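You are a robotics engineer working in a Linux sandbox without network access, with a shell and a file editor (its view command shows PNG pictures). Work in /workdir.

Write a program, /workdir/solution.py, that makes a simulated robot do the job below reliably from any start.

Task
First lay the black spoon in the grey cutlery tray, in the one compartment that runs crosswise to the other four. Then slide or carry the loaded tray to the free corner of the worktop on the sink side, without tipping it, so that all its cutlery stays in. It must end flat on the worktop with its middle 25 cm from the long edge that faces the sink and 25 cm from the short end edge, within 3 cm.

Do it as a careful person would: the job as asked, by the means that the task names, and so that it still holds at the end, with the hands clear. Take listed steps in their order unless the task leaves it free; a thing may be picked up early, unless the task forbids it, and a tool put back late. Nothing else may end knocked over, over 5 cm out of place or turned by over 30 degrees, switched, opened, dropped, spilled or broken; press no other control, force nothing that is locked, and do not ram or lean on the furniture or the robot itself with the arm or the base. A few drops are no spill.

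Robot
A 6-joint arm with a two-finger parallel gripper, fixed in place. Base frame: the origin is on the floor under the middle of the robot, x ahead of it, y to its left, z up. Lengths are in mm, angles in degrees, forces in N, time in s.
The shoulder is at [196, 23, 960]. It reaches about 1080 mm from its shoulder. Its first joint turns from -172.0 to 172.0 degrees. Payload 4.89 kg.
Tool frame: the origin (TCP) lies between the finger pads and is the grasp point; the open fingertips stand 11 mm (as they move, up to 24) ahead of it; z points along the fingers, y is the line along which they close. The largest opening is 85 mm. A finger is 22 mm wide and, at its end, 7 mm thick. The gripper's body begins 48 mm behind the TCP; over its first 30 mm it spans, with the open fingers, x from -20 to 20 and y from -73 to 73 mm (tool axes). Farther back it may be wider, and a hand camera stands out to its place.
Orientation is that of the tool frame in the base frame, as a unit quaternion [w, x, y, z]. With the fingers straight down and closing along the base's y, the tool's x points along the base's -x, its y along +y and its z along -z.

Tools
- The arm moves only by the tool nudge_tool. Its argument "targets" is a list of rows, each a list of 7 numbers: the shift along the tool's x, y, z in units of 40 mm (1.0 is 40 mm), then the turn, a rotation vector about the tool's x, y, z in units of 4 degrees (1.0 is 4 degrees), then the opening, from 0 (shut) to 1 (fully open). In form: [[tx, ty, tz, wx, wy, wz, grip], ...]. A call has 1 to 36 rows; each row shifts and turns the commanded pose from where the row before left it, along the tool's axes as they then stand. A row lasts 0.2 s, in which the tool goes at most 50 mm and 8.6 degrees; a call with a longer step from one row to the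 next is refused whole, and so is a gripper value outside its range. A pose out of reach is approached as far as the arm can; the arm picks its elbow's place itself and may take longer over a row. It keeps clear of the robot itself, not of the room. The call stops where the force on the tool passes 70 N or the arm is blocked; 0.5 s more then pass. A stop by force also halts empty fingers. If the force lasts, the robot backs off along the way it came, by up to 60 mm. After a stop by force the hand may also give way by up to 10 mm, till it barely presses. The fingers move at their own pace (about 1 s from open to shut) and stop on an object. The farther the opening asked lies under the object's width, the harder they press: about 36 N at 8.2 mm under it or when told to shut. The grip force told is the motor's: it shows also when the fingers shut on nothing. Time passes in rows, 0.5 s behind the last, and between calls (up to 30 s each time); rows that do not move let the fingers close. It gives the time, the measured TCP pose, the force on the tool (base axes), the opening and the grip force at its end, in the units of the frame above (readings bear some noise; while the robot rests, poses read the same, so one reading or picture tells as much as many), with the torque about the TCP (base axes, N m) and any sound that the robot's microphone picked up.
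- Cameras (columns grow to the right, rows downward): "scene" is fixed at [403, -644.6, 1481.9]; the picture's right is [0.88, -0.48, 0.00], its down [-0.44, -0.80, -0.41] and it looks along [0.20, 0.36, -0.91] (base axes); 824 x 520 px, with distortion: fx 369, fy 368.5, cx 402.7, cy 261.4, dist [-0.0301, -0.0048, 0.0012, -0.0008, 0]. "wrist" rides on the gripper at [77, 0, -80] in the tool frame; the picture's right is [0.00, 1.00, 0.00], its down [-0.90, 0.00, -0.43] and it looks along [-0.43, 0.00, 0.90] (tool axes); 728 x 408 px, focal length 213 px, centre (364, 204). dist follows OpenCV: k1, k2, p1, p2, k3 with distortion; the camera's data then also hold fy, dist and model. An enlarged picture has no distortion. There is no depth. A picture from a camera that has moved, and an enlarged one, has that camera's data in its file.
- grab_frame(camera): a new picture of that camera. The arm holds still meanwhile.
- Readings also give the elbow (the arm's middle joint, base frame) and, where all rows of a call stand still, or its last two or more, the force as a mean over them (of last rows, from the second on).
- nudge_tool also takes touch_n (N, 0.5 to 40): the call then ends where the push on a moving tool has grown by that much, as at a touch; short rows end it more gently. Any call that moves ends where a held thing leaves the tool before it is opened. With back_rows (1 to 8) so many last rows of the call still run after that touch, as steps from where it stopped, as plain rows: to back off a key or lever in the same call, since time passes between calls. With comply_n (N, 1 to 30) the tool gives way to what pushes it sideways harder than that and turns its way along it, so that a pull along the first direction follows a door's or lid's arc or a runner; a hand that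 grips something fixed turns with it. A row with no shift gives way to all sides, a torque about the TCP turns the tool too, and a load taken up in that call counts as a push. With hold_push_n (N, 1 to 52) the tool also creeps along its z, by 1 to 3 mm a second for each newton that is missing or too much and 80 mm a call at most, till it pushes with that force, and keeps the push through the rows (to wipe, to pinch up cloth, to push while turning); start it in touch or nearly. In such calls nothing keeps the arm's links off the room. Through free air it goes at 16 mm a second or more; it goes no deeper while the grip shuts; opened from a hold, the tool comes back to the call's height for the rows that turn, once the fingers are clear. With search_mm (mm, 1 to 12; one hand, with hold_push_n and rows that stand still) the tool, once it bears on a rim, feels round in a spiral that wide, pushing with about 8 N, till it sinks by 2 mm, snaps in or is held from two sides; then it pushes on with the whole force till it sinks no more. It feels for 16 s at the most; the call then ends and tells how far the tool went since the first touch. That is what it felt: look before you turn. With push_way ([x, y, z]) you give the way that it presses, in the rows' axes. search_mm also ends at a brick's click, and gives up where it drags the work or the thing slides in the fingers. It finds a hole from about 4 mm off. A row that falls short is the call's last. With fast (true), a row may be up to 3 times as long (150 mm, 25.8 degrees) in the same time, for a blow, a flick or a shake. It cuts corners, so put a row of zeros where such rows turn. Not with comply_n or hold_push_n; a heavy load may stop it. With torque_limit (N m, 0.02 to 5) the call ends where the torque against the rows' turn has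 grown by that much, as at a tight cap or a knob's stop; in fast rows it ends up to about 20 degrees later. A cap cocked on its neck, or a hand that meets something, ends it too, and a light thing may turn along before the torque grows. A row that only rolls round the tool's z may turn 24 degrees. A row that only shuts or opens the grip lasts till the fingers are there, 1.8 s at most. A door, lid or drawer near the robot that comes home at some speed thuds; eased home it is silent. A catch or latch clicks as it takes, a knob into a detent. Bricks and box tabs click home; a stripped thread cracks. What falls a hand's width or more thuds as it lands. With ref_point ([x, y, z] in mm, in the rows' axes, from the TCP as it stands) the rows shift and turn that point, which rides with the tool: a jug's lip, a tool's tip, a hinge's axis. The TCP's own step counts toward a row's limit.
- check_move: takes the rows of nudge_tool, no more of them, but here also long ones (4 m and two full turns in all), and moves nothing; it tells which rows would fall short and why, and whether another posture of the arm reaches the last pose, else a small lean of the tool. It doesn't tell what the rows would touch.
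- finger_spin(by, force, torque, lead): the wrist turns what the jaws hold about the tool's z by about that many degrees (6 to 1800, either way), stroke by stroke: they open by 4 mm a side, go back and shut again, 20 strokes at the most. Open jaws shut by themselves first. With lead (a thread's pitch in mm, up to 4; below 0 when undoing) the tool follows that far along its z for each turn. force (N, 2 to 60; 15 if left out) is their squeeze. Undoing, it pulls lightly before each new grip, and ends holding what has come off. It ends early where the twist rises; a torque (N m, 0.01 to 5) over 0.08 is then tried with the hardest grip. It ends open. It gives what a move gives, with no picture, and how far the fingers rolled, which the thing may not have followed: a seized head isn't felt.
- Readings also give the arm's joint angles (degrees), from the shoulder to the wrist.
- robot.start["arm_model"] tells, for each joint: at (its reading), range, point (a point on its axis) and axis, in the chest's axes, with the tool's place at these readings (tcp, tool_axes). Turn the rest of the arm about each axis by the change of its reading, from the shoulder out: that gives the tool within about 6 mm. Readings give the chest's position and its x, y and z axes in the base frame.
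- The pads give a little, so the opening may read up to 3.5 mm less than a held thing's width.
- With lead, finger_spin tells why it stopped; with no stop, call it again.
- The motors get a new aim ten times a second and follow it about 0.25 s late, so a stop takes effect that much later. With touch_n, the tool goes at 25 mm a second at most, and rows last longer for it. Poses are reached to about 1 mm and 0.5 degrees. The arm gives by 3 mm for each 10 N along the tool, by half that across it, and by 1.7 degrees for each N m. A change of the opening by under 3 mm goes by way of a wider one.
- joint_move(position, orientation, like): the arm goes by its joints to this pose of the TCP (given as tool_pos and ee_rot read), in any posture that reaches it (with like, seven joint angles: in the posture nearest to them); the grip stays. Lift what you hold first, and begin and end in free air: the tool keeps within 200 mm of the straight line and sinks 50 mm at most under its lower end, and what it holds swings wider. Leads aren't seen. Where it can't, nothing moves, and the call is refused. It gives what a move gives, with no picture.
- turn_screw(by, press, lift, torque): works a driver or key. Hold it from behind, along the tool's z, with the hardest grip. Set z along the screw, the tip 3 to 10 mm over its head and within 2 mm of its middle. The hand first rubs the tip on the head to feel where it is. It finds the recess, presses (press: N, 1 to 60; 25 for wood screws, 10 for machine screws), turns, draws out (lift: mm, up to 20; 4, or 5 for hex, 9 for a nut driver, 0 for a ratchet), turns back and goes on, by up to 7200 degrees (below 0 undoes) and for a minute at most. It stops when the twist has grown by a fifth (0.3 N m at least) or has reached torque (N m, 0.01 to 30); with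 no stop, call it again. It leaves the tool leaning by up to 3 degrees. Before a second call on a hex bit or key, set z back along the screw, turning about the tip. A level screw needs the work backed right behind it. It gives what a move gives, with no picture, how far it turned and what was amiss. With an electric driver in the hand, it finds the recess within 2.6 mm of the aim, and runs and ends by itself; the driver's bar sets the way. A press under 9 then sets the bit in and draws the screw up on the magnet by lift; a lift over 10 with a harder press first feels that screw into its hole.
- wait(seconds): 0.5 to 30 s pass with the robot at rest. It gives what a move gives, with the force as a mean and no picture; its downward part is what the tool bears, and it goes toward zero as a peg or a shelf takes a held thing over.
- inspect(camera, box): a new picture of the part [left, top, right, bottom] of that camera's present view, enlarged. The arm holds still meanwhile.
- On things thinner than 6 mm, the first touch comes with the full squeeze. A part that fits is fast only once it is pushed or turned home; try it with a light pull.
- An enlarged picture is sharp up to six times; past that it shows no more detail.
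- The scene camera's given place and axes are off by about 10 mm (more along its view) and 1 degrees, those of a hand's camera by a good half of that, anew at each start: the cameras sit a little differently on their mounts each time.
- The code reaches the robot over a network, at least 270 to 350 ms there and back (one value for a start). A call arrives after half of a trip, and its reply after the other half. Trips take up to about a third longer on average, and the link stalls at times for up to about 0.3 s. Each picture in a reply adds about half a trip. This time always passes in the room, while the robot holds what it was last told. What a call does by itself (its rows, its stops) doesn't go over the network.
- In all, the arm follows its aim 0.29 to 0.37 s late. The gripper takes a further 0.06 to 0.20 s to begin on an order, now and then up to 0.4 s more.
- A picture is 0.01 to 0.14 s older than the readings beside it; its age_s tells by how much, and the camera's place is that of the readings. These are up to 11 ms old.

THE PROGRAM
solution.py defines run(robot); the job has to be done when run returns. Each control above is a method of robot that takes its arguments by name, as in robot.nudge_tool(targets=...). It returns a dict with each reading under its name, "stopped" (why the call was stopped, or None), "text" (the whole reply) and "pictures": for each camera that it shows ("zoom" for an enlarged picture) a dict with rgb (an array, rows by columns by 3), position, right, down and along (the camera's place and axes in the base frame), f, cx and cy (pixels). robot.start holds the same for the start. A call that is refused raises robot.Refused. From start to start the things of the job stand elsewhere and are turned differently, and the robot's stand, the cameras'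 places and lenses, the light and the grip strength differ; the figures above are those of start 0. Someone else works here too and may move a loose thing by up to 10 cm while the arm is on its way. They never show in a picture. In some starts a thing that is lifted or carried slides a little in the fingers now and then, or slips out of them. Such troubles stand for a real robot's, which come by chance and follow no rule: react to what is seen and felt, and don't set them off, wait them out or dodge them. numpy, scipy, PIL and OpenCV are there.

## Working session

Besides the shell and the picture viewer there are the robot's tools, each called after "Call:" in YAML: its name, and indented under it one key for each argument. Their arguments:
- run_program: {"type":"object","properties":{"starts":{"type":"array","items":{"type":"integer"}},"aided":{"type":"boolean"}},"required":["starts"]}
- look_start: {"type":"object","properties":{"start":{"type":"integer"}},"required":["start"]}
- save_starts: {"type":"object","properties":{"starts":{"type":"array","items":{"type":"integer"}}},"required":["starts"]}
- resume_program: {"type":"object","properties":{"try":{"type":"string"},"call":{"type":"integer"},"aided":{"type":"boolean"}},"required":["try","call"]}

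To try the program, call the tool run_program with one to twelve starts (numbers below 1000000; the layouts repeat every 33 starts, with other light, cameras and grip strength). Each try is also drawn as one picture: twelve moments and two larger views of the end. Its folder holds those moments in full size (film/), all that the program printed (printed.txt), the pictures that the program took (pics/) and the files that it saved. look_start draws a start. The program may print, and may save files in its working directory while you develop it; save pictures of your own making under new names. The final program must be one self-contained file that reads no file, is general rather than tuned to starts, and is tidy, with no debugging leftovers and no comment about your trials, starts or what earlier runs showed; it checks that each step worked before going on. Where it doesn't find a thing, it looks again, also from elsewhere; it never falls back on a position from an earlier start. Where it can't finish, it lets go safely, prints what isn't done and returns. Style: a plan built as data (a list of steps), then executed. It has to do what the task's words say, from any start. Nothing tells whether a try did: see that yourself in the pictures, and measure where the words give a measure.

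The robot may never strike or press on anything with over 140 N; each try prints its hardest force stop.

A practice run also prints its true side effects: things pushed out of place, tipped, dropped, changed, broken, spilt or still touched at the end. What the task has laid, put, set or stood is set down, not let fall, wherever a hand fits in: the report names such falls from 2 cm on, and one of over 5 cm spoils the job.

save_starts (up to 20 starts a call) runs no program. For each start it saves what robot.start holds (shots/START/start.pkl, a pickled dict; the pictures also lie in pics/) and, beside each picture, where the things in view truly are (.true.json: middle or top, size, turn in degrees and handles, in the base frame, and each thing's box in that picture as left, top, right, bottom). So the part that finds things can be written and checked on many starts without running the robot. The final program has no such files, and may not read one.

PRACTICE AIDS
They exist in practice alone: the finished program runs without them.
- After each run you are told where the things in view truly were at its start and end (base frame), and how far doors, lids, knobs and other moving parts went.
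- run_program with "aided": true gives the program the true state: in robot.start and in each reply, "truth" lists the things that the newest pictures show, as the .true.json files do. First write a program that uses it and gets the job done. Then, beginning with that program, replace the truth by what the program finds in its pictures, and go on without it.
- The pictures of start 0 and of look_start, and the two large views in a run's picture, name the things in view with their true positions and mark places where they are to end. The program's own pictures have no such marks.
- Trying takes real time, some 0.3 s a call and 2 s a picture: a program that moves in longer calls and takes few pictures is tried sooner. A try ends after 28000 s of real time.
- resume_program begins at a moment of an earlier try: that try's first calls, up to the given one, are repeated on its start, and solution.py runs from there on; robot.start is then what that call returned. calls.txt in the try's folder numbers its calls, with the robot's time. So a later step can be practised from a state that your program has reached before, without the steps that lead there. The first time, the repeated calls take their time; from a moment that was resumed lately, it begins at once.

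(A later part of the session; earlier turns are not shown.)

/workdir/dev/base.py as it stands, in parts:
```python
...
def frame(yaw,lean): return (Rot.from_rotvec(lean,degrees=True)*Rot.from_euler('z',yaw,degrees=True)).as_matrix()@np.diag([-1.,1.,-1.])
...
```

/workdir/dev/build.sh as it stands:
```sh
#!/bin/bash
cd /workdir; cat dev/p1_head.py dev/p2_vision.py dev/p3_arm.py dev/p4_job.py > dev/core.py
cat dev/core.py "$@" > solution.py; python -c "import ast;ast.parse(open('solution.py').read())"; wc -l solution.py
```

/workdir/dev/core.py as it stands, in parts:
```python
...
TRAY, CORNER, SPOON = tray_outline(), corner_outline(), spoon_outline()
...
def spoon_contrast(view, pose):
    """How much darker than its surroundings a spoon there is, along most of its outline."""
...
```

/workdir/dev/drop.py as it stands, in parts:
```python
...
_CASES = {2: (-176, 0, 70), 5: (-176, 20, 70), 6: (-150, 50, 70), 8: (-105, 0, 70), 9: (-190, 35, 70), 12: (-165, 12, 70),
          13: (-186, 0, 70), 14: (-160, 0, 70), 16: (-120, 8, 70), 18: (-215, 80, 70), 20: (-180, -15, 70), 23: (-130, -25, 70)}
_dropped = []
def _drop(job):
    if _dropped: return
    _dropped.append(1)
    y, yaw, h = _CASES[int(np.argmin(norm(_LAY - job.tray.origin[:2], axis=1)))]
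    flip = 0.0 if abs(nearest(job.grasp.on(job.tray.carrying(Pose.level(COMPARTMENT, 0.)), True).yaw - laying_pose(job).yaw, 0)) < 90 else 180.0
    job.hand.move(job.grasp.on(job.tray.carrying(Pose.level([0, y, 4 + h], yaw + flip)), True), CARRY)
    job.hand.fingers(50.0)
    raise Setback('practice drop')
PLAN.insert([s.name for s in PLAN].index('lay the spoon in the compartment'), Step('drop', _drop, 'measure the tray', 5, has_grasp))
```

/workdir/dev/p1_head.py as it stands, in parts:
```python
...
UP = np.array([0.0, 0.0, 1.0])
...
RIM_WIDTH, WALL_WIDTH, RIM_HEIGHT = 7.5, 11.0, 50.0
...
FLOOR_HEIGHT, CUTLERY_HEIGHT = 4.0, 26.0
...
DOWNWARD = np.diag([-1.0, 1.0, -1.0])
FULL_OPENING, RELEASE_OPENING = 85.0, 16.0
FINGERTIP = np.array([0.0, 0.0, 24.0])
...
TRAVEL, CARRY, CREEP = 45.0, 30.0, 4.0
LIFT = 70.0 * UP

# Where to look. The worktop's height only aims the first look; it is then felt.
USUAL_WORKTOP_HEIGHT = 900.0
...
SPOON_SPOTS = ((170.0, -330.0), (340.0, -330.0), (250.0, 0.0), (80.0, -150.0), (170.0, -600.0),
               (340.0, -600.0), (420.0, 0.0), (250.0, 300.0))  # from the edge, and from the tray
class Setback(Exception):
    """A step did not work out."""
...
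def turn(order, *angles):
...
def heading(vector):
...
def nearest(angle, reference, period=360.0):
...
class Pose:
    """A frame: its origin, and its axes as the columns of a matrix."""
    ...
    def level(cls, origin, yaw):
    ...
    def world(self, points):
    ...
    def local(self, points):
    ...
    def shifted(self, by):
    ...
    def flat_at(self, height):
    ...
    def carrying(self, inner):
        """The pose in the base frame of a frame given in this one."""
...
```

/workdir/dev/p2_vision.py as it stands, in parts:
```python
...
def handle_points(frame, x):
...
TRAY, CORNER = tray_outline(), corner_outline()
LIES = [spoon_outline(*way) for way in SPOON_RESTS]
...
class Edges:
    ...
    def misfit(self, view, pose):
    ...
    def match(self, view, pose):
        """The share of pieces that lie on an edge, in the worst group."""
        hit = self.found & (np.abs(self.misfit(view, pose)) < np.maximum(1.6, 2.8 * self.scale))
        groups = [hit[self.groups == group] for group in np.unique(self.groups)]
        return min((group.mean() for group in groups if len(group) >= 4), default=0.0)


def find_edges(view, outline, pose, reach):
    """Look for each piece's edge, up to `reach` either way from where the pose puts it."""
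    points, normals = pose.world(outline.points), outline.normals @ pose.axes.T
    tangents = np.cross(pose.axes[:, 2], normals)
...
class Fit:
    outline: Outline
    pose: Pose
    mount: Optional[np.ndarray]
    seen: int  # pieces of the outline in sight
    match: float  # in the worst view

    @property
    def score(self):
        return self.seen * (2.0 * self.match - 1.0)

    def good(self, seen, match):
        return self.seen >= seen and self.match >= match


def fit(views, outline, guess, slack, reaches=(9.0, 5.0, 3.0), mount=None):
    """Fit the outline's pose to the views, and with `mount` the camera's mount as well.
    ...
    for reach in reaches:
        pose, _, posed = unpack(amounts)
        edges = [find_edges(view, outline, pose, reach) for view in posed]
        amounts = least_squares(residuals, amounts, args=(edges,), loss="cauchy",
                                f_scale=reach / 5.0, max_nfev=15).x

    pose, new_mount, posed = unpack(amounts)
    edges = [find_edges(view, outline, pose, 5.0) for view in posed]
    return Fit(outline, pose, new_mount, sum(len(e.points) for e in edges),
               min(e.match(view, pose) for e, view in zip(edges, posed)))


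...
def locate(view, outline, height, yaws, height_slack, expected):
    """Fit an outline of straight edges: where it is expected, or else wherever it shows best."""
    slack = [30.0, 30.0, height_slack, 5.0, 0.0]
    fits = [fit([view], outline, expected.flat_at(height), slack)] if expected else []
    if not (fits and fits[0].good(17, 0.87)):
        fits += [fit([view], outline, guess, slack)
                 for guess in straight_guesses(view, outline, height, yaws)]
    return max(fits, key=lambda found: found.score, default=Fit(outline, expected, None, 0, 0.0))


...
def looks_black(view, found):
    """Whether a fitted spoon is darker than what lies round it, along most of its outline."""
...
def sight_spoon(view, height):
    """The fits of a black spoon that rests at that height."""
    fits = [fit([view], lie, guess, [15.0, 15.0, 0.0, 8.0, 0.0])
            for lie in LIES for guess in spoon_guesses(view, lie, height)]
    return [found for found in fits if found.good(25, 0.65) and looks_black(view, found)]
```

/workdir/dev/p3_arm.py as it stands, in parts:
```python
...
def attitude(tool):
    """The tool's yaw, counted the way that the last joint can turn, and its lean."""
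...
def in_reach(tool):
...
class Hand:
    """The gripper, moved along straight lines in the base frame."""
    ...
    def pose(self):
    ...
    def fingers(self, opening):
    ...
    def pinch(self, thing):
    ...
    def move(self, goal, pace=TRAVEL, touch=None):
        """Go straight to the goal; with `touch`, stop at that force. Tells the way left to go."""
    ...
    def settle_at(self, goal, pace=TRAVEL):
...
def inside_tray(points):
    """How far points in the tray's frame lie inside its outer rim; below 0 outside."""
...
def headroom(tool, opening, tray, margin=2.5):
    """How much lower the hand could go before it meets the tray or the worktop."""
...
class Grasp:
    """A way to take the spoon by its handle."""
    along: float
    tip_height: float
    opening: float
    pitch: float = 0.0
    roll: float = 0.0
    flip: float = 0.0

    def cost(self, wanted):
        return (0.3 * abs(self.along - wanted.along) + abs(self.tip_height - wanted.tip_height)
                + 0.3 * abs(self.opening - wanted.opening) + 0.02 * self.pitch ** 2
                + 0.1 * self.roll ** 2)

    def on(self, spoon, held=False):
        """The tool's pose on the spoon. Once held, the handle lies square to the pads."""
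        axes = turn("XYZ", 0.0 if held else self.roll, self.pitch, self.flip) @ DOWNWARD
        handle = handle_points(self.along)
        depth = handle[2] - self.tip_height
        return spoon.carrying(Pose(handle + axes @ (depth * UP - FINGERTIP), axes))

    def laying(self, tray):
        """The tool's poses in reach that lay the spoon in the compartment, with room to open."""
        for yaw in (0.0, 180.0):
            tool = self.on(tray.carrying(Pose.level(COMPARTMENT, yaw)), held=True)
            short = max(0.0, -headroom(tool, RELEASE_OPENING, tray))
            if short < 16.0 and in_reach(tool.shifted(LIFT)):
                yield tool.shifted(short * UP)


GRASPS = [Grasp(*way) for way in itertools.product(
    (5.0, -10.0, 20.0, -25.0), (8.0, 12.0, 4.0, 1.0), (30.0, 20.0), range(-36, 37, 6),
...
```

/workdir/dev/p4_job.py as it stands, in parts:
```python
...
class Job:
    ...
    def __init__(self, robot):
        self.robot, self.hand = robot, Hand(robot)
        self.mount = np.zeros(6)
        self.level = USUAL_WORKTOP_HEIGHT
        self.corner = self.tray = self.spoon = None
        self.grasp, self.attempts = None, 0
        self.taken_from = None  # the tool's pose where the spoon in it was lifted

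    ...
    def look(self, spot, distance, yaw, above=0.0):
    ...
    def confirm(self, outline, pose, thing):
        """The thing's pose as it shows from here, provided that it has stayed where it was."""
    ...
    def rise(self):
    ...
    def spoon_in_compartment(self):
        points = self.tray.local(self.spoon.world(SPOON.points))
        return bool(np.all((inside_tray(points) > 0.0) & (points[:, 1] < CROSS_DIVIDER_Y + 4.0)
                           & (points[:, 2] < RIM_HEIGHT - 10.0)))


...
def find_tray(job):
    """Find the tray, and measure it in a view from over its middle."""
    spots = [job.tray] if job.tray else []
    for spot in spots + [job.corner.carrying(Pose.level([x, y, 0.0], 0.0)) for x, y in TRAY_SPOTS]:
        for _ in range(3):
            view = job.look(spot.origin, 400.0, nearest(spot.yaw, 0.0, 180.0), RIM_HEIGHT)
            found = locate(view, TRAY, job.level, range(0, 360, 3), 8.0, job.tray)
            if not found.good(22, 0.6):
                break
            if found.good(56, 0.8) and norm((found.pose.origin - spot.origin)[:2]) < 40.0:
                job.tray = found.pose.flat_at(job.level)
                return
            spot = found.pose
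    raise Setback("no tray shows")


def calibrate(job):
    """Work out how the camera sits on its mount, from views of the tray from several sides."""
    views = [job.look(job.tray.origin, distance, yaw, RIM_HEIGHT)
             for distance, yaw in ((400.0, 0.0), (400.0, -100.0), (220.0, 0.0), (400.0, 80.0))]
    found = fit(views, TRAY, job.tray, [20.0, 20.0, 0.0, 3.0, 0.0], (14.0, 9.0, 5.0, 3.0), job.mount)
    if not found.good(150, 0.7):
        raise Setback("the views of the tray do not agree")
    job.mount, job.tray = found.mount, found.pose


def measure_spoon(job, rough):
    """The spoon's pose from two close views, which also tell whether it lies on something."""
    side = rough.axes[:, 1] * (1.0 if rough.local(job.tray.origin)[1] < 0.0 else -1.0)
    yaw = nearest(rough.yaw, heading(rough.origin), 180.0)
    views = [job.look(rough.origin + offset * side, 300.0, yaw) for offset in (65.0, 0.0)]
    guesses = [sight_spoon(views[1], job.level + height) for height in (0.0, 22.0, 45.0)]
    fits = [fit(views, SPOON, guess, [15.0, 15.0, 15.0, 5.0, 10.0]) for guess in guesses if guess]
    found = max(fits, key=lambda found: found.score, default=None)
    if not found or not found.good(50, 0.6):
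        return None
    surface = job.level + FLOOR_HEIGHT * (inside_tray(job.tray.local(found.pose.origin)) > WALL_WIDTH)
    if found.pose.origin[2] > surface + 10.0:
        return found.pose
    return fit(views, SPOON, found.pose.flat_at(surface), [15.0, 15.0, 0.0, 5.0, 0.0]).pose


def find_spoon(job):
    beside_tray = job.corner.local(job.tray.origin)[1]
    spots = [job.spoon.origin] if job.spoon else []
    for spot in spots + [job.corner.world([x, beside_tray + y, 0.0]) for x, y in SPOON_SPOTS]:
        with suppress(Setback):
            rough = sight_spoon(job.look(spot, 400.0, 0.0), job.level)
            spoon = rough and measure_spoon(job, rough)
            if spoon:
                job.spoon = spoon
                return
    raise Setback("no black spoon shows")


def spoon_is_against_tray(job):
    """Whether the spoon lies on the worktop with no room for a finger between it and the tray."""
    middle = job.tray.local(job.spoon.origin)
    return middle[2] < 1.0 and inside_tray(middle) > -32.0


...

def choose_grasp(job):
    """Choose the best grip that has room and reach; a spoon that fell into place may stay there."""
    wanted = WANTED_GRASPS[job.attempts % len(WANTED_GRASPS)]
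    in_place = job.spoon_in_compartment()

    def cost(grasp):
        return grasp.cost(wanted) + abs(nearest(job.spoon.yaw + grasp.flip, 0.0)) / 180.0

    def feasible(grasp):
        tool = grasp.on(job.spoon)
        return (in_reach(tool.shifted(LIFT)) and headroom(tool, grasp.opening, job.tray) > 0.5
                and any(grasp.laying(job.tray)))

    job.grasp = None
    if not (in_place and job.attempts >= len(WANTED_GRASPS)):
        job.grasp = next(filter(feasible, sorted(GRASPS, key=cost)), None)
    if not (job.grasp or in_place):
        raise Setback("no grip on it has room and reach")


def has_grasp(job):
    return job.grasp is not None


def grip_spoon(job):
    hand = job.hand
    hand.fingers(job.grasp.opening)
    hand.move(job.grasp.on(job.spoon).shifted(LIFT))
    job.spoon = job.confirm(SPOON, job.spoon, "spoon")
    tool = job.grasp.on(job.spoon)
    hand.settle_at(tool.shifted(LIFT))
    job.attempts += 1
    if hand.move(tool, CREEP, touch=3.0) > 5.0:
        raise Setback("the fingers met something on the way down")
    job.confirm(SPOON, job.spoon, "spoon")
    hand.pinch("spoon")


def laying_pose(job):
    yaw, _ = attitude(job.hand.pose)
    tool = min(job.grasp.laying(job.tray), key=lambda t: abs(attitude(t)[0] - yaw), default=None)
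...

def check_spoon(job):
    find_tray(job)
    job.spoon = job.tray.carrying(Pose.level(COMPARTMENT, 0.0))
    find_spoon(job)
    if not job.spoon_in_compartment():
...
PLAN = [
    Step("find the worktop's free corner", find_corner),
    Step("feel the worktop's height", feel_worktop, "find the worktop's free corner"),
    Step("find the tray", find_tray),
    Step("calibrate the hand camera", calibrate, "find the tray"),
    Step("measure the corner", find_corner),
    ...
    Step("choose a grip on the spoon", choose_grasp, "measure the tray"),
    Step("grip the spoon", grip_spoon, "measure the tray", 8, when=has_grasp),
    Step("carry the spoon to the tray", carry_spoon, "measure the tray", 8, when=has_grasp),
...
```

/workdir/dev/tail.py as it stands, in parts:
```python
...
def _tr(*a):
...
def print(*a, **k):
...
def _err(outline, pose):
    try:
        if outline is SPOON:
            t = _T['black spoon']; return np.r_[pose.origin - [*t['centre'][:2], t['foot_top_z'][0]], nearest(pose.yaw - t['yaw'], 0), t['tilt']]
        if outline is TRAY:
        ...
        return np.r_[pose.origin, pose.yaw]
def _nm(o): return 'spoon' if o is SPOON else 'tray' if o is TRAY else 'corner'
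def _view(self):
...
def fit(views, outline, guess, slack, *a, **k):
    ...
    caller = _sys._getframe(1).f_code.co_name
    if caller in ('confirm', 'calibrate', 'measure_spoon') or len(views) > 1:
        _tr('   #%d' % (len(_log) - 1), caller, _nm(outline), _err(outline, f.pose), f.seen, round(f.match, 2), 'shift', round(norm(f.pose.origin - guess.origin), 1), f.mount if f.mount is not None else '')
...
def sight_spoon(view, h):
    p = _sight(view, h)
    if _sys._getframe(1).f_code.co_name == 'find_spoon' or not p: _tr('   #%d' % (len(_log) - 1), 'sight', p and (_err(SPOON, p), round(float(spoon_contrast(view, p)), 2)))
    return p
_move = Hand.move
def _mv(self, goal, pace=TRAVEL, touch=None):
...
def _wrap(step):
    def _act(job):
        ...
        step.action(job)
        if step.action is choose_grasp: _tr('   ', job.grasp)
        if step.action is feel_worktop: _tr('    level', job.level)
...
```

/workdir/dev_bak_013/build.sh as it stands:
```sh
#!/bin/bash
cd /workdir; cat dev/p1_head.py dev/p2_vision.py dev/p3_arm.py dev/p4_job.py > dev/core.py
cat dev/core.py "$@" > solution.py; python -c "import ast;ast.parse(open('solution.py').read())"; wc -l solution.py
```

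```bash
cd /workdir; python - <<'E'
def sub(p,*pairs):
    s=open(p).read()
    for a,b in zip(pairs[::2],pairs[1::2]):
        assert s.count(a)==1,(p,a,s.count(a)); s=s.replace(a,b)
    open(p,'w').write(s)
sub('dev/p2_vision.py',
'''        return min((group.mean() for group in groups if len(group) >= 4), default=0.0)
''','''        return min((group.mean() for group in groups if len(group) >= 4), default=0.0)

    def gaps(self, view, pose):
        """How far each piece lies from its edge, in mm and 3 at the most."""
        return np.where(self.found, np.minimum(np.abs(self.misfit(view, pose)) / self.scale, 3), 3)
''',
'''    mount: Optional[np.ndarray]
    seen: int  # pieces of the outline in sight
    match: float  # in the worst view
''','''    mount: Optional[np.ndarray] = None
    seen: int = 0  # pieces of the outline in sight
    match: float = 0.0  # in the worst view
    gap: float = np.inf  # between the pieces and their edges, on average
''',
'''    return Fit(outline, pose, new_mount, sum(len(e.points) for e in edges),
               min(e.match(view, pose) for e, view in zip(edges, posed)))
''','''    gaps = np.concatenate([e.gaps(view, pose) for e, view in zip(edges, posed)])
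    match = min(e.match(view, pose) for e, view in zip(edges, posed))
    return Fit(outline, pose, new_mount, len(gaps), match, gaps.sum() / max(len(gaps), 1))
''',
"default=Fit(outline, expected, None, 0, 0.0))","default=Fit(outline, expected))",
'''    """The fits of a black spoon that rests at that height."""''','''    """The fits of a black spoon that rests at that height, the best first."""''',
'''    return [found for found in fits if found.good(25, 0.65) and looks_black(view, found)]
''','''    fits = [found for found in fits if found.good(25, 0.65) and looks_black(view, found)]
    return sorted(fits, key=lambda found: -found.score)
''')
sub('dev/p1_head.py','''LIFT = 70.0 * UP
''','''LIFT = 70.0 * UP
SMALL_LIFT = 12.0 * UP
''')
sub('dev/p3_arm.py',
'''    """A way to take the spoon by its handle."""
    along: float''','''    """A way to take the spoon by its handle."""
    lie: Lie
    along: float''',
'''    def cost(self, wanted):
        return (0.3 * abs(self.along - wanted.along) + abs(self.tip_height - wanted.tip_height)
                + 0.3 * abs(self.opening - wanted.opening) + 0.02 * self.pitch ** 2
                + 0.1 * self.roll ** 2)
''','''    @property
    def depth(self):
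        """How far the fingertips reach down past the handle."""
        return handle_points(self.lie.frame, self.along)[2] - self.tip_height

    def cost(self, along, tip_height, opening):
        return (0.02 * (self.along - along) ** 2 + abs(self.tip_height - tip_height)
                + 0.3 * abs(self.opening - opening) + 0.02 * self.pitch ** 2 + 0.1 * self.roll ** 2)
''',
'''        axes = turn("XYZ", 0.0 if held else self.roll, self.pitch, self.flip) @ DOWNWARD
        handle = handle_points(self.along)
        depth = handle[2] - self.tip_height
        return spoon.carrying(Pose(handle + axes @ (depth * UP - FINGERTIP), axes))
''','''        back, handle, ahead = handle_points(self.lie.frame, self.along + np.array([-10, 0, 10]))
        axes = (turn("z", heading(ahead - back))
                @ turn("XYZ", 0.0 if held else self.roll, self.pitch, self.flip) @ DOWNWARD)
        return spoon.carrying(Pose(handle + axes @ (self.depth * UP - FINGERTIP), axes))
''')
s=open('dev/p3_arm.py').read(); a=s.index('GRASPS = [Grasp')
s=s[:a]+'''WAYS_TO_GRASP = list(itertools.product(
    (5.0, -10.0, 20.0, -30.0, -50.0), (8.0, 12.0, 4.0, 1.0), (30.0, 20.0), range(-36, 37, 6),
    (0.0, -5.0, 5.0, -10.0, 10.0, -17.0, 17.0, -25.0, 25.0), (0.0, 180.0)))
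# Each attempt favours the next of these: place along the handle, height of the tips, opening.
FAVOURED_GRASPS = ((5.0, 8.0, 30.0), (5.0, 1.0, 30.0), (-10.0, 4.0, 20.0), (20.0, 1.0, 20.0))


'''
open('dev/p3_arm.py','w').write(s)
s=open('dev/p4_job.py').read()
a=s.index('def measure_spoon'); b=s.index('def spoon_is_against_tray')
s=s[:a]+'''def measure_spoon(job, rough):
    """The spoon's fit to two close views, which also tell whether it lies on something."""
    side = rough.axes[:, 1] * (1.0 if rough.local(job.tray.origin)[1] < 0.0 else -1.0)
    yaw = nearest(rough.yaw, heading(rough.origin), 180.0)
    views = [job.look(rough.origin + offset * side, 300.0, yaw) for offset in (65.0, 0.0)]
    ranked = []
    for height in (0.0, 22.0, 45.0):
        for guess in sight_spoon(views[1], job.level + height):
            free = fit(views, guess.outline, guess.pose, [15.0, 15.0, 15.0, 5.0, 10.0])
            in_tray = inside_tray(job.tray.local(free.pose.origin)) > WALL_WIDTH
            resting = fit(views, guess.outline, free.pose.flat_at(job.level + FLOOR_HEIGHT * in_tray),
                          [15.0, 15.0, 0.0, 5.0, 0.0])
            ranked += [(resting.gap, resting), (free.gap + 0.2, free)]
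    ranked = [(rank, found) for rank, found in ranked if found.good(50, 0.6)]
    return min(ranked, key=lambda pair: pair[0])[1] if ranked else None


def find_spoon(job):
    beside_tray = job.corner.local(job.tray.origin)[1]
    spots = [job.spoon.origin] if job.spoon else []
    for spot in spots + [job.corner.world([x, beside_tray + y, 0.0]) for x, y in SPOON_SPOTS]:
        with suppress(Setback):
            sighted = sight_spoon(job.look(spot, 400.0, 0.0), job.level)
            found = sighted and measure_spoon(job, sighted[0].pose)
            if found:
                job.lie, job.spoon = found.outline, found.pose
                return
    raise Setback("no black spoon shows")


'''+s[b:]
a=s.index('def choose_grasp'); b=s.index('def check_spoon')
s=s[:a]+'''def choose_grasp(job):
    """Choose the best grip that has room and reach.

    A spoon that has fallen into the compartment is taken up and set down again; it stays as it
    is only where no grip gets it.
    """
    in_place = job.spoon_in_compartment()
    attempt = job.attempts[in_place]
    job.attempts[in_place] += 1
    favoured = FAVOURED_GRASPS[attempt % len(FAVOURED_GRASPS)]

    def cost(grasp):
        return grasp.cost(*favoured) + abs(nearest(job.spoon.yaw + grasp.flip, 0.0)) / 180.0

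    def feasible(grasp):
        tool = grasp.on(job.spoon)
        return (grasp.depth > 3.5 and in_reach(tool.shifted(LIFT))
                and headroom(tool, grasp.opening, job.tray) > 0.5 and any(grasp.laying(job.tray)))

    job.grasp = None
    if not (in_place and attempt >= len(FAVOURED_GRASPS)):
        grasps = sorted((Grasp(job.lie, *way) for way in WAYS_TO_GRASP), key=cost)
        job.grasp = next(filter(feasible, grasps), None)
    if not (job.grasp or in_place):
        raise Setback("no grip on it has room and reach")


def has_grasp(job):
    return job.grasp is not None


def grip_spoon(job):
    hand = job.hand
    hand.fingers(job.grasp.opening)
    hand.move(job.grasp.on(job.spoon).shifted(LIFT))
    job.spoon = job.confirm(job.lie, job.spoon, "spoon")
    tool = job.grasp.on(job.spoon)
    hand.settle_at(tool.shifted(LIFT))
    if hand.move(tool, CREEP, touch=3.0) > 5.0:
        raise Setback("the fingers met something on the way down")
    job.confirm(job.lie, job.spoon, "spoon")
    hand.pinch("spoon")


def laying_pose(job):
    yaw, _ = attitude(job.hand.pose)
    tool = min(job.grasp.laying(job.tray), key=lambda t: abs(attitude(t)[0] - yaw), default=None)
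    if not tool:
        raise Setback("the compartment is out of reach")
    return tool


def carry_spoon(job):
    """Lift the spoon, turn it beside the tray and bring it over the compartment."""
    hand = job.hand
    job.taken_from = hand.pose
    if job.spoon_in_compartment():
        hand.move(job.taken_from.shifted(SMALL_LIFT), CARRY / 2.0)
    else:
        above = laying_pose(job).shifted(LIFT)
        aside = [above.shifted(job.tray.axes @ [x, -90.0, 0.0]) for x in (0.0, -40.0, -80.0)]
        hand.move(job.taken_from.shifted(LIFT), CARRY / 2.0)
        hand.move(next(filter(in_reach, aside), above), CARRY)
        hand.move(above, CARRY)
        job.tray = job.confirm(TRAY, job.tray, "tray")
    if not hand.holding:
        raise Setback("the spoon is no longer in the hand")


def lay_spoon(job):
    hand = job.hand
    if hand.move(laying_pose(job), CREEP, touch=7.0) > 12.0:
        raise Setback("the spoon met something above the compartment's floor")
    if not hand.holding:
        raise Setback("the spoon is no longer in the hand")
    hand.fingers(RELEASE_OPENING)
    job.taken_from = None
    job.rise()


'''+s[b:]
open('dev/p4_job.py','w').write(s)
sub('dev/p4_job.py',
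'''        self.corner = self.tray = self.spoon = None
        self.grasp, self.attempts = None, 0
''','''        self.corner = self.tray = self.spoon = self.lie = self.grasp = None
        self.attempts = Counter()  # at gripping the spoon, in the compartment and out of it
''',
"self.spoon.world(SPOON.points)","self.spoon.world(self.lie.points)",
"found.good(56, 0.8)","found.good(56, 0.72)",
'grip_spoon, "measure the tray", 8,','grip_spoon, "measure the tray", 12,')
sub('dev/tail.py',
"if outline is SPOON:","if isinstance(outline, Lie):",
"def _nm(o): return 'spoon' if o is SPOON else","def _nm(o): return 'spoon%d' % [l is o for l in LIES].index(True) if isinstance(o, Lie) else",
"if caller in ('confirm', 'calibrate', 'measure_spoon') or len(views) > 1:","if caller in ('confirm', 'calibrate'):",
"if _sys._getframe(1).f_code.co_name == 'find_spoon' or not p: _tr('   #%d' % (len(_log) - 1), 'sight', p and (_err(SPOON, p), round(float(spoon_contrast(view, p)), 2)))",
"if _sys._getframe(1).f_code.co_name == 'find_spoon': _tr('   #%d' % (len(_log) - 1), 'sight', p and (_nm(p[0].outline), _err(p[0].outline, p[0].pose), round(float(p[0].match), 2)))",
"_move = Hand.move","""_ms = measure_spoon
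def measure_spoon(job, rough):
    f = _ms(job, rough); _tr('   #%d' % (len(_log) - 1), 'ms', f and (_nm(f.outline), _err(f.outline, f.pose), round(float(f.match), 2), round(float(f.gap), 2), round(float(f.pose.origin[2] - job.level), 1)))
    return f
_move = Hand.move""",
"_tr('   ', job.grasp)","_tr('    Grasp', job.grasp and list(vars(job.grasp).values())[1:])",
"return np.r_[pose.origin - [*t['centre'][:2], t['foot_top_z'][0]], nearest(pose.yaw - t['yaw'], 0), t['tilt']]","return np.r_[pose.world(outline.frame.world([0, 0, 10.5])) - t['centre'], nearest(pose.yaw - t['yaw'], 0), t['tilt']]")
sub('dev/drop.py',"PLAN.insert([s.name for s in PLAN].index('lay the spoon in the compartment')","PLAN.insert([s.name for s in PLAN].index('lay the spoon in the compartment')",
"    y, yaw, h = _CASES[int(np.argmin(norm(_LAY - job.tray.origin[:2], axis=1)))]","    y, yaw, h, *roll = _CASES[int(np.argmin(norm(_LAY - job.tray.origin[:2], axis=1)))]",
"    job.hand.move(job.grasp.on(job.tray.carrying(Pose.level([0, y, 4 + h], yaw + flip)), True), CARRY)","    job.hand.move(job.grasp.on(job.tray.carrying(Pose(np.array([0, y, 4 + h]), turn('ZX', yaw + flip, sum(roll)))), True), CARRY)",
"23: (-130, -25, 70)}","23: (-130, -25, 70), 3: (-112, 0, 70), 4: (-168, 0, 70), 10: (-110, 0, 75), 11: (-163, 0, 70)}")
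E
dev/build.sh dev/tail.py dev/drop.py; sed -n '/^def measure_spoon/,/^def find_spoon/p' dev/core.py; awk 'length>100{print FILENAME": "FNR}' dev/core.py; cat dev/t_plan.py
```

```text
1058 solution.py
def measure_spoon(job, rough):
    """The spoon's fit to two close views, which also tell whether it lies on something."""
    side = rough.axes[:, 1] * (1.0 if rough.local(job.tray.origin)[1] < 0.0 else -1.0)
    yaw = nearest(rough.yaw, heading(rough.origin), 180.0)
    views = [job.look(rough.origin + offset * side, 300.0, yaw) for offset in (65.0, 0.0)]
    ranked = []
    for height in (0.0, 22.0, 45.0):
        for guess in sight_spoon(views[1], job.level + height):
            free = fit(views, guess.outline, guess.pose, [15.0, 15.0, 15.0, 5.0, 10.0])
            in_tray = inside_tray(job.tray.local(free.pose.origin)) > WALL_WIDTH
            resting = fit(views, guess.outline, free.pose.flat_at(job.level + FLOOR_HEIGHT * in_tray),
                          [15.0, 15.0, 0.0, 5.0, 0.0])
            ranked += [(resting.gap, resting), (free.gap + 0.2, free)]
    ranked = [(rank, found) for rank, found in ranked if found.good(50, 0.6)]
    return min(ranked, key=lambda pair: pair[0])[1] if ranked else None


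def find_spoon(job):
dev/core.py: 701
dev/core.py: 717
import sys,time,pickle; sys.path.insert(0,'dev')
from core import *
class R: start={}
for i,(e,n,t,s,y) in enumerate(pickle.load(open('dev/layouts.pkl','rb'))):
    j=Job(R); j.level=914; j.tray=Pose.level([*t,914],0); j.spoon=Pose.level([*s,914],y); t0=time.time()
    choose_grasp(j); g=j.grasp; tool=g.on(j.spoon)
    print(i,g,'yaw',round(attitude(tool)[0]),[(round(attitude(l)[0]),round(l.origin[2]-914-24,1),in_reach(l.shifted(LIFT+[0,-90,0]))) for l in g.laying(j.tray)],round(time.time()-t0,1))
```

```bash
cd /workdir; cat > dev/sub.py <<'E'
def sub(p,*pairs):
    s=open(p).read()
    for a,b in zip(pairs[::2],pairs[1::2]):
        assert s.count(a)==1,(p,a,s.count(a)); s=s.replace(a,b)
    open(p,'w').write(s)
E
python - <<'E'
import sys; sys.path.insert(0,'dev')
from sub import sub
sub('dev/p4_job.py','''            in_tray = inside_tray(job.tray.local(free.pose.origin)) > WALL_WIDTH
            resting = fit(views, guess.outline, free.pose.flat_at(job.level + FLOOR_HEIGHT * in_tray),
                          [15.0, 15.0, 0.0, 5.0, 0.0])
''','''            in_tray = inside_tray(job.tray.local(free.pose.origin)) > WALL_WIDTH
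            flat = free.pose.flat_at(job.level + FLOOR_HEIGHT * in_tray)
            resting = fit(views, guess.outline, flat, [15.0, 15.0, 0.0, 5.0, 0.0])
''','''    found = fit(views, TRAY, job.tray, [20.0, 20.0, 0.0, 3.0, 0.0], (14.0, 9.0, 5.0, 3.0), job.mount)
''','''    slack, reaches = [20.0, 20.0, 0.0, 3.0, 0.0], (14.0, 9.0, 5.0, 3.0)
    found = fit(views, TRAY, job.tray, slack, reaches, job.mount)
''')
sub('dev/t_plan.py',"j.spoon=Pose.level([*s,914],y);","j.spoon=Pose.level([*s,914],y); j.lie=LIES[int(sys.argv[1])];","print(i,g,","print(i,list(vars(g).values())[1:],")
E
dev/build.sh dev/tail.py dev/drop.py; python dev/t_plan.py 0; python dev/t_plan.py 1 | cut -c1-50 | paste - - - 
```

```text
1059 solution.py
0 [5.0, 8.0, 30.0, 0, 0.0, 0.0] yaw 11 [(0, np.float64(12.0), np.True_), (-180, np.float64(12.0), np.True_)] 0.2
1 [5.0, 8.0, 30.0, 0, 0.0, 0.0] yaw -46 [(0, np.float64(12.0), np.True_), (-180, np.float64(12.0), np.True_)] 0.1
2 [5.0, 8.0, 30.0, 0, 0.0, 0.0] yaw 62 [(0, np.float64(12.0), np.True_), (-180, np.float64(12.0), np.True_)] 0.1
3 [5.0, 8.0, 30.0, 0, 0.0, 0.0] yaw 48 [(0, np.float64(12.0), np.True_), (-180, np.float64(12.0), np.True_)] 0.1
4 [5.0, 8.0, 30.0, -18, -5.0, 0.0] yaw -5 [(0, np.float64(15.8), np.True_), (-180, np.float64(15.8), np.True_)] 0.2
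5 [5.0, 8.0, 30.0, 0, 0.0, 180.0] yaw -82 [(-180, np.float64(12.0), np.True_), (0, np.float64(12.0), np.True_)] 0.1
6 [5.0, 8.0, 30.0, 0, 0.0, 180.0] yaw -6 [(-180, np.float64(12.0), np.True_), (0, np.float64(12.0), np.True_)] 0.1
7 [5.0, 8.0, 30.0, -6, -5.0, 0.0] yaw 14 [(0, np.float64(12.8), np.True_), (-180, np.float64(12.8), np.True_)] 0.1
8 [5.0, 8.0, 30.0, 0, -5.0, 0.0] yaw 53 [(0, np.float64(12.0), np.True_), (-180, np.float64(12.0), np.True_)] 0.1
9 [5.0, 8.0, 30.0, 0, 0.0, 180.0] yaw 18 [(-180, np.float64(12.0), np.True_), (0, np.float64(12.0), np.True_)] 0.1
10 [5.0, 8.0, 30.0, 0, 5.0, 180.0] yaw 20 [(-180, np.float64(12.0), np.False_), (0, np.float64(12.0), np.False_)] 0.1
11 [5.0, 8.0, 30.0, 0, 0.0, 0.0] yaw -92 [(0, np.float64(12.0), np.True_), (-180, np.float64(12.0), np.True_)] 0.1
12 [5.0, 8.0, 30.0, 0, 0.0, 0.0] yaw -49 [(0, np.float64(12.0), np.True_), (-180, np.float64(12.0), np.True_)] 0.1
13 [5.0, 8.0, 30.0, 0, 0.0, 180.0] yaw -23 [(-180, np.float64(12.0), np.True_), (0, np.float64(12.0), np.True_)] 0.1
14 [5.0, 8.0, 30.0, 0, 0.0, 0.0] yaw -71 [(0, np.float64(12.0), np.True_), (-180, np.float64(12.0), np.True_)] 0.1
15 [5.0, 8.0, 30.0, 0, 0.0, 0.0] yaw -16 [(0, np.float64(12.0), np.False_), (-180, np.float64(12.0), np.False_)] 0.1
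16 [5.0, 8.0, 30.0, 0, 0.0, 180.0] yaw 29 [(-180, np.float64(12.0), np.True_), (0, np.float64(12.0), np.True_)] 0.1
17 [5.0, 8.0, 30.0, 24, 10.0, 180.0] yaw 9 [(0, np.float64(17.5), np.True_)] 0.5
18 [5.0, 8.0, 30.0, 0, 0.0, 0.0] yaw 42 [(0, np.float64(12.0), np.True_), (-180, np.float64(12.0), np.True_)] 0.1
19 [5.0, 8.0, 30.0, -30, 0.0, 0.0] yaw -21 [(0, np.float64(19.3), np.True_)] 0.5
20 [5.0, 8.0, 30.0, 0, 0.0, 0.0] yaw -17 [(0, np.float64(12.0), np.True_), (-180, np.float64(12.0), np.True_)] 0.1
21 [5.0, 8.0, 30.0, 0, 0.0, 180.0] yaw -79 [(-180, np.float64(12.0), np.True_), (0, np.float64(12.0), np.True_)] 0.1
22 [20.0, 8.0, 30.0, 24, 0.0, 180.0] yaw -85 [(-180, np.float64(17.5), np.False_), (0, np.float64(17.5), np.True_)] 0.6
23 [5.0, 8.0, 30.0, 0, 0.0, 180.0] yaw -61 [(-180, np.float64(12.0), np.True_), (0, np.float64(12.0), np.True_)] 0.2
24 [5.0, 8.0, 30.0, 0, 0.0, 0.0] yaw -45 [(0, np.float64(12.0), np.True_), (-180, np.float64(12.0), np.True_)] 0.2
25 [5.0, 8.0, 30.0, 0, 0.0, 180.0] yaw -17 [(-180, np.float64(12.0), np.True_), (0, np.float64(12.0), np.True_)] 0.2
26 [5.0, 8.0, 30.0, 0, 0.0, 180.0] yaw 74 [(-180, np.float64(12.0), np.True_), (0, np.float64(12.0), np.True_)] 0.2
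27 [5.0, 8.0, 30.0, 6, 0.0, 180.0] yaw -6 [(-180, np.float64(12.8), np.False_), (0, np.float64(12.8), np.True_)] 0.2
28 [5.0, 8.0, 30.0, 0, 0.0, 180.0] yaw -47 [(-180, np.float64(12.0), np.True_), (0, np.float64(12.0), np.True_)] 0.2
29 [5.0, 8.0, 30.0, 0, 0.0, 180.0] yaw -35 [(-180, np.float64(12.0), np.True_), (0, np.float64(12.0), np.True_)] 0.2
30 [5.0, 8.0, 30.0, 0, 0.0, 180.0] yaw -57 [(-180, np.float64(12.0), np.True_), (0, np.float64(12.0), np.True_)] 0.2
31 [5.0, 8.0, 30.0, 0, 0.0, 0.0] yaw -61 [(0, np.float64(12.0), np.True_), (-180, np.float64(12.0), np.True_)] 0.1
32 [5.0, 8.0, 30.0, 6, 0.0, 0.0] yaw 66 [(0, np.float64(12.8), np.False_), (-180, np.float64(12.8), np.True_)] 0.1
0 [-10.0, 1.0, 30.0, 0, 0.0, 0.0] yaw 11 [(0, np.f	1 [-10.0, 1.0, 30.0, 0, 0.0, 0.0] yaw -46 [(0, np.	2 [-10.0, 1.0, 30.0, 0, 0.0, 0.0] yaw 62 [(0, np.f
3 [-10.0, 1.0, 30.0, 0, 0.0, 0.0] yaw 48 [(0, np.f	4 [-30.0, 4.0, 30.0, -18, 0.0, 0.0] yaw -6 [(0, np	5 [-10.0, 1.0, 30.0, 0, 0.0, 180.0] yaw -82 [(-180
6 [-10.0, 1.0, 30.0, 0, 0.0, 180.0] yaw -6 [(-180,	7 [-30.0, 4.0, 30.0, 0, -5.0, 0.0] yaw 14 [(0, np.	8 [-30.0, 4.0, 30.0, 6, -5.0, 0.0] yaw 53 [(0, np.
9 [-10.0, 1.0, 30.0, 0, 0.0, 180.0] yaw 18 [(-180,	10 [-30.0, 4.0, 30.0, 12, 0.0, 180.0] yaw 20 [(-18	11 [-10.0, 1.0, 30.0, 0, 0.0, 0.0] yaw -92 [(0, np
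12 [-10.0, 1.0, 30.0, 0, 0.0, 0.0] yaw -49 [(0, np	13 [-10.0, 1.0, 30.0, 0, 0.0, 180.0] yaw -23 [(-18	14 [-10.0, 1.0, 30.0, 0, 0.0, 0.0] yaw -71 [(0, np
15 [-10.0, 1.0, 20.0, 0, 0.0, 0.0] yaw -16 [(0, np	16 [-10.0, 1.0, 30.0, 0, 0.0, 180.0] yaw 29 [(-180	17 [-50.0, 12.0, 30.0, 30, 17.0, 180.0] yaw 12 [(0
18 [-10.0, 1.0, 30.0, 0, 0.0, 0.0] yaw 42 [(0, np.	19 [-50.0, 8.0, 30.0, -18, 0.0, 0.0] yaw -21 [(0, 	20 [-10.0, 1.0, 30.0, 0, 0.0, 0.0] yaw -17 [(0, np
21 [-10.0, 1.0, 30.0, 0, 0.0, 180.0] yaw -79 [(-18	22 [-50.0, 12.0, 30.0, 36, -10.0, 180.0] yaw -88 [	23 [-10.0, 1.0, 30.0, 0, 0.0, 180.0] yaw -61 [(-18
24 [-10.0, 1.0, 30.0, 0, 0.0, 0.0] yaw -45 [(0, np	25 [-10.0, 1.0, 30.0, 0, 0.0, 180.0] yaw -17 [(-18	26 [-10.0, 1.0, 30.0, 0, 0.0, 180.0] yaw 74 [(-180
27 [-30.0, 4.0, 30.0, 12, 0.0, 180.0] yaw -6 [(-18	28 [-10.0, 1.0, 30.0, 0, 0.0, 180.0] yaw -47 [(-18	29 [-10.0, 1.0, 30.0, 0, 0.0, 180.0] yaw -35 [(-18
30 [-10.0, 1.0, 30.0, 0, 0.0, 180.0] yaw -57 [(-18	31 [-10.0, 1.0, 30.0, 0, 0.0, 0.0] yaw -61 [(0, np	32 [-30.0, 4.0, 30.0, 12, 0.0, 0.0] yaw 66 [(0, np
```

Call:
run_program:
  starts: [8,12,2,13,14,16]
  aided: true

```text
start 8: the program ran to its end; ended at 339 s after 130 calls; force stops 0; side effects: none; picture: runs/014_start8/film.png
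truly, at the start (base frame, mm): black spoon middle [540.0, -731.0, 925.0], turned 53.0 degrees; tray top [557.0, -402.0, 918.0], turned 180.0 degrees; cutlery tray middle [557.0, -264.0, 939.0], turned 180.0 degrees; peninsula worktop top [765.0, -420.0, 914.0], turned 180.0 degrees; fork middle [507.0, -231.0, 929.0], turned 90.0 degrees; fork middle [539.0, -231.0, 929.0], turned 90.0 degrees; dessert spoon middle [591.0, -231.0, 927.0], turned 90.0 degrees
truly, at the end (base frame, mm): black spoon middle [599.0, -46.0, 930.0], turned -9.0 degrees; tray top [600.0, -38.0, 918.0], turned 180.0 degrees; cutlery tray middle [600.0, 100.0, 939.0], turned 180.0 degrees; peninsula worktop top [765.0, -420.0, 914.0], turned 180.0 degrees; fork middle [583.0, 132.0, 929.0], turned 90.0 degrees; dessert spoon middle [635.0, 131.0, 927.0], turned 90.0 degrees; fork middle [551.0, 132.0, 929.0], turned 90.0 degrees; kitchen scale tare button middle [904.0, 161.0, 933.0], slid to -0.0 (shut 0.0, open 2.0); plastic board middle [990.0, -130.0, 919.0], turned -88.0 degrees
truly, parts that move: kitchen scale tare button slides from 0 (shut) to 2 (open) mm: -0 at the start, -0 to -0 on the way, -0 at the end
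Could not drop: practice drop
Could not carry the spoon to the tray: the tray does not show where it was
The tray's middle is 252 mm from the long edge and 248 mm from the end edge.
Done: the spoon lies in the crosswise compartment and the tray stands at the corner.

start 12: the program ran to its end; ended at 451 s after 196 calls; force stops 0; side effects: none; picture: runs/014_start12/film.png
truly, at the start (base frame, mm): black spoon middle [547.0, -641.0, 925.0], turned -49.0 degrees; tray top [654.0, -360.0, 918.0], turned 180.0 degrees; cutlery tray middle [654.0, -222.0, 939.0], turned 180.0 degrees; peninsula worktop top [715.0, -420.0, 914.0], turned 180.0 degrees; fork middle [636.0, -189.0, 929.0], turned 90.0 degrees; dessert spoon middle [688.0, -189.0, 927.0], turned 90.0 degrees
truly, at the end (base frame, mm): black spoon middle [548.0, -39.0, 929.0], turned 0.0 degrees; tray top [547.0, -40.0, 918.0], turned 179.0 degrees; cutlery tray middle [548.0, 98.0, 939.0], turned 179.0 degrees; peninsula worktop top [715.0, -420.0, 914.0], turned 180.0 degrees; dessert spoon middle [583.0, 131.0, 927.0], turned 89.0 degrees; fork middle [531.0, 131.0, 929.0], turned 89.0 degrees; fork middle [499.0, 132.0, 929.0], turned 89.0 degrees; plastic board middle [940.0, -130.0, 919.0], turned -88.0 degrees
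truly, parts that move: curry jar flip lid turns from 0 (shut) to 170 (open) degrees: 152 at the start, 152 to 152 on the way, 152 at the end; curry jar inner flap turns from 0 (shut) to 110 (open) degrees: -0 at the start, -0 to -0 on the way, -0 at the end
Could not carry the spoon to the tray: stopped in row 7: the held thing left the tool; the commanded pose is now the measured one
Could not grip the spoon: the spoon does not show where it was
Could not carry the spoon to the tray: stopped in row 7: the held thing left the tool; the commanded pose is now the measured one
Could not carry the spoon to the tray: stopped in row 1: the held thing left the tool; the commanded pose is now the measured one
Could not carry the spoon to the tray: stopped in row 7: the held thing left the tool; the commanded pose is now the measured one
Could not carry the spoon to the tray: stopped in row 7: the held thing left the tool; the commanded pose is now the measured one
Could not drop: practice drop
The tray's middle is 248 mm from the long edge and 249 mm from the end edge.
Done: the spoon lies in the crosswise compartment and the tray stands at the corner.

start 2: the program ran to its end; ended at 309 s after 119 calls; force stops 0; side effects: none; picture: runs/014_start2/film.png
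truly, at the start (base frame, mm): black spoon middle [636.0, -588.0, 925.0], turned 62.0 degrees; tray top [518.0, -393.0, 918.0], turned 180.0 degrees; cutlery tray middle [518.0, -255.0, 939.0], turned 180.0 degrees; peninsula worktop top [715.0, -370.0, 914.0], turned 180.0 degrees; dessert spoon middle [552.0, -222.0, 927.0], turned 90.0 degrees; fork middle [500.0, -222.0, 929.0], turned 90.0 degrees; fork middle [468.0, -222.0, 929.0], turned 90.0 degrees
truly, at the end (base frame, mm): black spoon middle [551.0, 8.0, 929.0], turned -1.0 degrees; tray top [549.0, 7.0, 918.0], turned 180.0 degrees; cutlery tray middle [550.0, 145.0, 939.0], turned 180.0 degrees; peninsula worktop top [715.0, -370.0, 914.0], turned 180.0 degrees; dessert spoon middle [587.0, 179.0, 927.0], turned 90.0 degrees; fork middle [532.0, 179.0, 929.0], turned 90.0 degrees; fork middle [500.0, 179.0, 929.0], turned 90.0 degrees; plastic board middle [940.0, -80.0, 919.0], turned -88.0 degrees
truly, parts that move: curry jar flip lid turns from 0 (shut) to 170 (open) degrees: 152 at the start, 152 to 152 on the way, 152 at the end
Could not drop: practice drop
Could not carry the spoon to the tray: the tray does not show where it was
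The tray's middle is 250 mm from the long edge and 252 mm from the end edge.
Done: the spoon lies in the crosswise compartment and the tray stands at the corner.

start 13: the program ran to its end; ended at 253 s after 100 calls; force stops 0; side effects: none; picture: runs/014_start13/film.png
truly, at the start (base frame, mm): black spoon middle [480.0, -624.0, 925.0], turned 157.0 degrees; tray top [619.0, -462.0, 918.0], turned 180.0 degrees; cutlery tray middle [619.0, -324.0, 939.0], turned 180.0 degrees; peninsula worktop top [765.0, -370.0, 914.0], turned 180.0 degrees; fork middle [569.0, -291.0, 929.0], turned 90.0 degrees; fork middle [601.0, -291.0, 929.0], turned 90.0 degrees
truly, at the end (base frame, mm): black spoon middle [590.0, 11.0, 930.0], turned 177.0 degrees; tray top [596.0, 11.0, 918.0], turned 179.0 degrees; cutlery tray middle [597.0, 149.0, 939.0], turned 179.0 degrees; peninsula worktop top [765.0, -370.0, 914.0], turned 180.0 degrees; fork middle [580.0, 182.0, 929.0], turned 89.0 degrees; dessert spoon middle [632.0, 181.0, 927.0], turned 89.0 degrees; fork middle [548.0, 182.0, 929.0], turned 89.0 degrees; kitchen scale tare button middle [904.0, 197.0, 933.0], slid to -0.0 (shut 0.0, open 2.0); plastic board middle [990.0, -80.0, 919.0], turned -88.0 degrees
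truly, parts that move: curry jar flip lid turns from 0 (shut) to 170 (open) degrees: 152 at the start, 152 to 152 on the way, 152 at the end; kitchen scale tare button slides from 0 (shut) to 2 (open) mm: -0 at the start, -0 to -0 on the way, -0 at the end
Could not drop: practice drop
The tray's middle is 249 mm from the long edge and 250 mm from the end edge.
Done: the spoon lies in the crosswise compartment and the tray stands at the corner.

start 14: the program ran to its end; ended at 224 s after 83 calls; force stops 0; side effects: none; picture: runs/014_start14/film.png
truly, at the start (base frame, mm): black spoon middle [519.0, -617.0, 925.0], turned -71.0 degrees; tray top [654.0, -425.0, 918.0], turned 180.0 degrees; cutlery tray middle [654.0, -287.0, 939.0], turned 180.0 degrees; peninsula worktop top [715.0, -470.0, 914.0], turned 180.0 degrees; fork middle [604.0, -254.0, 929.0], turned 90.0 degrees; fork middle [636.0, -254.0, 929.0], turned 90.0 degrees; dessert spoon middle [688.0, -254.0, 927.0], turned 90.0 degrees
truly, at the end (base frame, mm): black spoon middle [533.0, -101.0, 929.0], turned -1.0 degrees; tray top [546.0, -88.0, 918.0], turned 180.0 degrees; cutlery tray middle [547.0, 50.0, 939.0], turned 180.0 degrees; peninsula worktop top [715.0, -470.0, 914.0], turned 180.0 degrees; fork middle [529.0, 83.0, 929.0], turned 90.0 degrees; dessert spoon middle [581.0, 83.0, 927.0], turned 90.0 degrees; fork middle [497.0, 83.0, 929.0], turned 90.0 degrees; kitchen scale tare button middle [854.0, 137.0, 933.0], slid to -0.0 (shut 0.0, open 2.0); plastic board middle [940.0, -180.0, 919.0], turned -88.0 degrees
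truly, parts that move: kitchen scale tare button slides from 0 (shut) to 2 (open) mm: -0 at the start, -0 to -0 on the way, -0 at the end; curry jar inner flap turns from 0 (shut) to 110 (open) degrees: -0 at the start, -0 to -0 on the way, -0 at the end; curry jar flip lid turns from 0 (shut) to 170 (open) degrees: 152 at the start, 152 to 152 on the way, 152 at the end
Could not drop: practice drop
The tray's middle is 249 mm from the long edge and 248 mm from the end edge.
Done: the spoon lies in the crosswise compartment and the tray stands at the corner.

start 16: the program ran to its end; ended at 361 s after 139 calls; force stops 0; side effects: none; picture: runs/014_start16/film.png
truly, at the start (base frame, mm): black spoon middle [421.0, -605.0, 925.0], turned -151.0 degrees; tray top [483.0, -434.0, 918.0], turned -180.0 degrees; cutlery tray middle [483.0, -296.0, 939.0], turned -180.0 degrees; peninsula worktop top [765.0, -420.0, 914.0], turned 180.0 degrees
truly, at the end (base frame, mm): black spoon middle [605.0, -27.0, 929.0], turned -177.0 degrees; tray top [598.0, -39.0, 918.0], turned 180.0 degrees; cutlery tray middle [599.0, 99.0, 939.0], turned 180.0 degrees; peninsula worktop top [765.0, -420.0, 914.0], turned 180.0 degrees; dessert spoon middle [633.0, 131.0, 927.0], turned 90.0 degrees; fork middle [581.0, 132.0, 929.0], turned 90.0 degrees; fork middle [549.0, 132.0, 929.0], turned 90.0 degrees; kitchen scale tare button middle [814.0, 115.0, 933.0], slid to -0.0 (shut 0.0, open 2.0); kitchen scale middle [900.0, 170.0, 923.0], turned -90.0 degrees; plastic board middle [990.0, -130.0, 919.0], turned -88.0 degrees
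truly, parts that move: kitchen scale tare button slides from 0 (shut) to 2 (open) mm: -0 at the start, -0 to -0 on the way, -0 at the end
Could not grip the spoon: the spoon does not show where it was
Could not drop: practice drop
The tray's middle is 246 mm from the long edge and 250 mm from the end edge.
Could not see the spoon still in the compartment: it lies elsewhere
The tray's middle is 250 mm from the long edge and 250 mm from the end edge.
Done: the spoon lies in the crosswise compartment and the tray stands at the corner.
```

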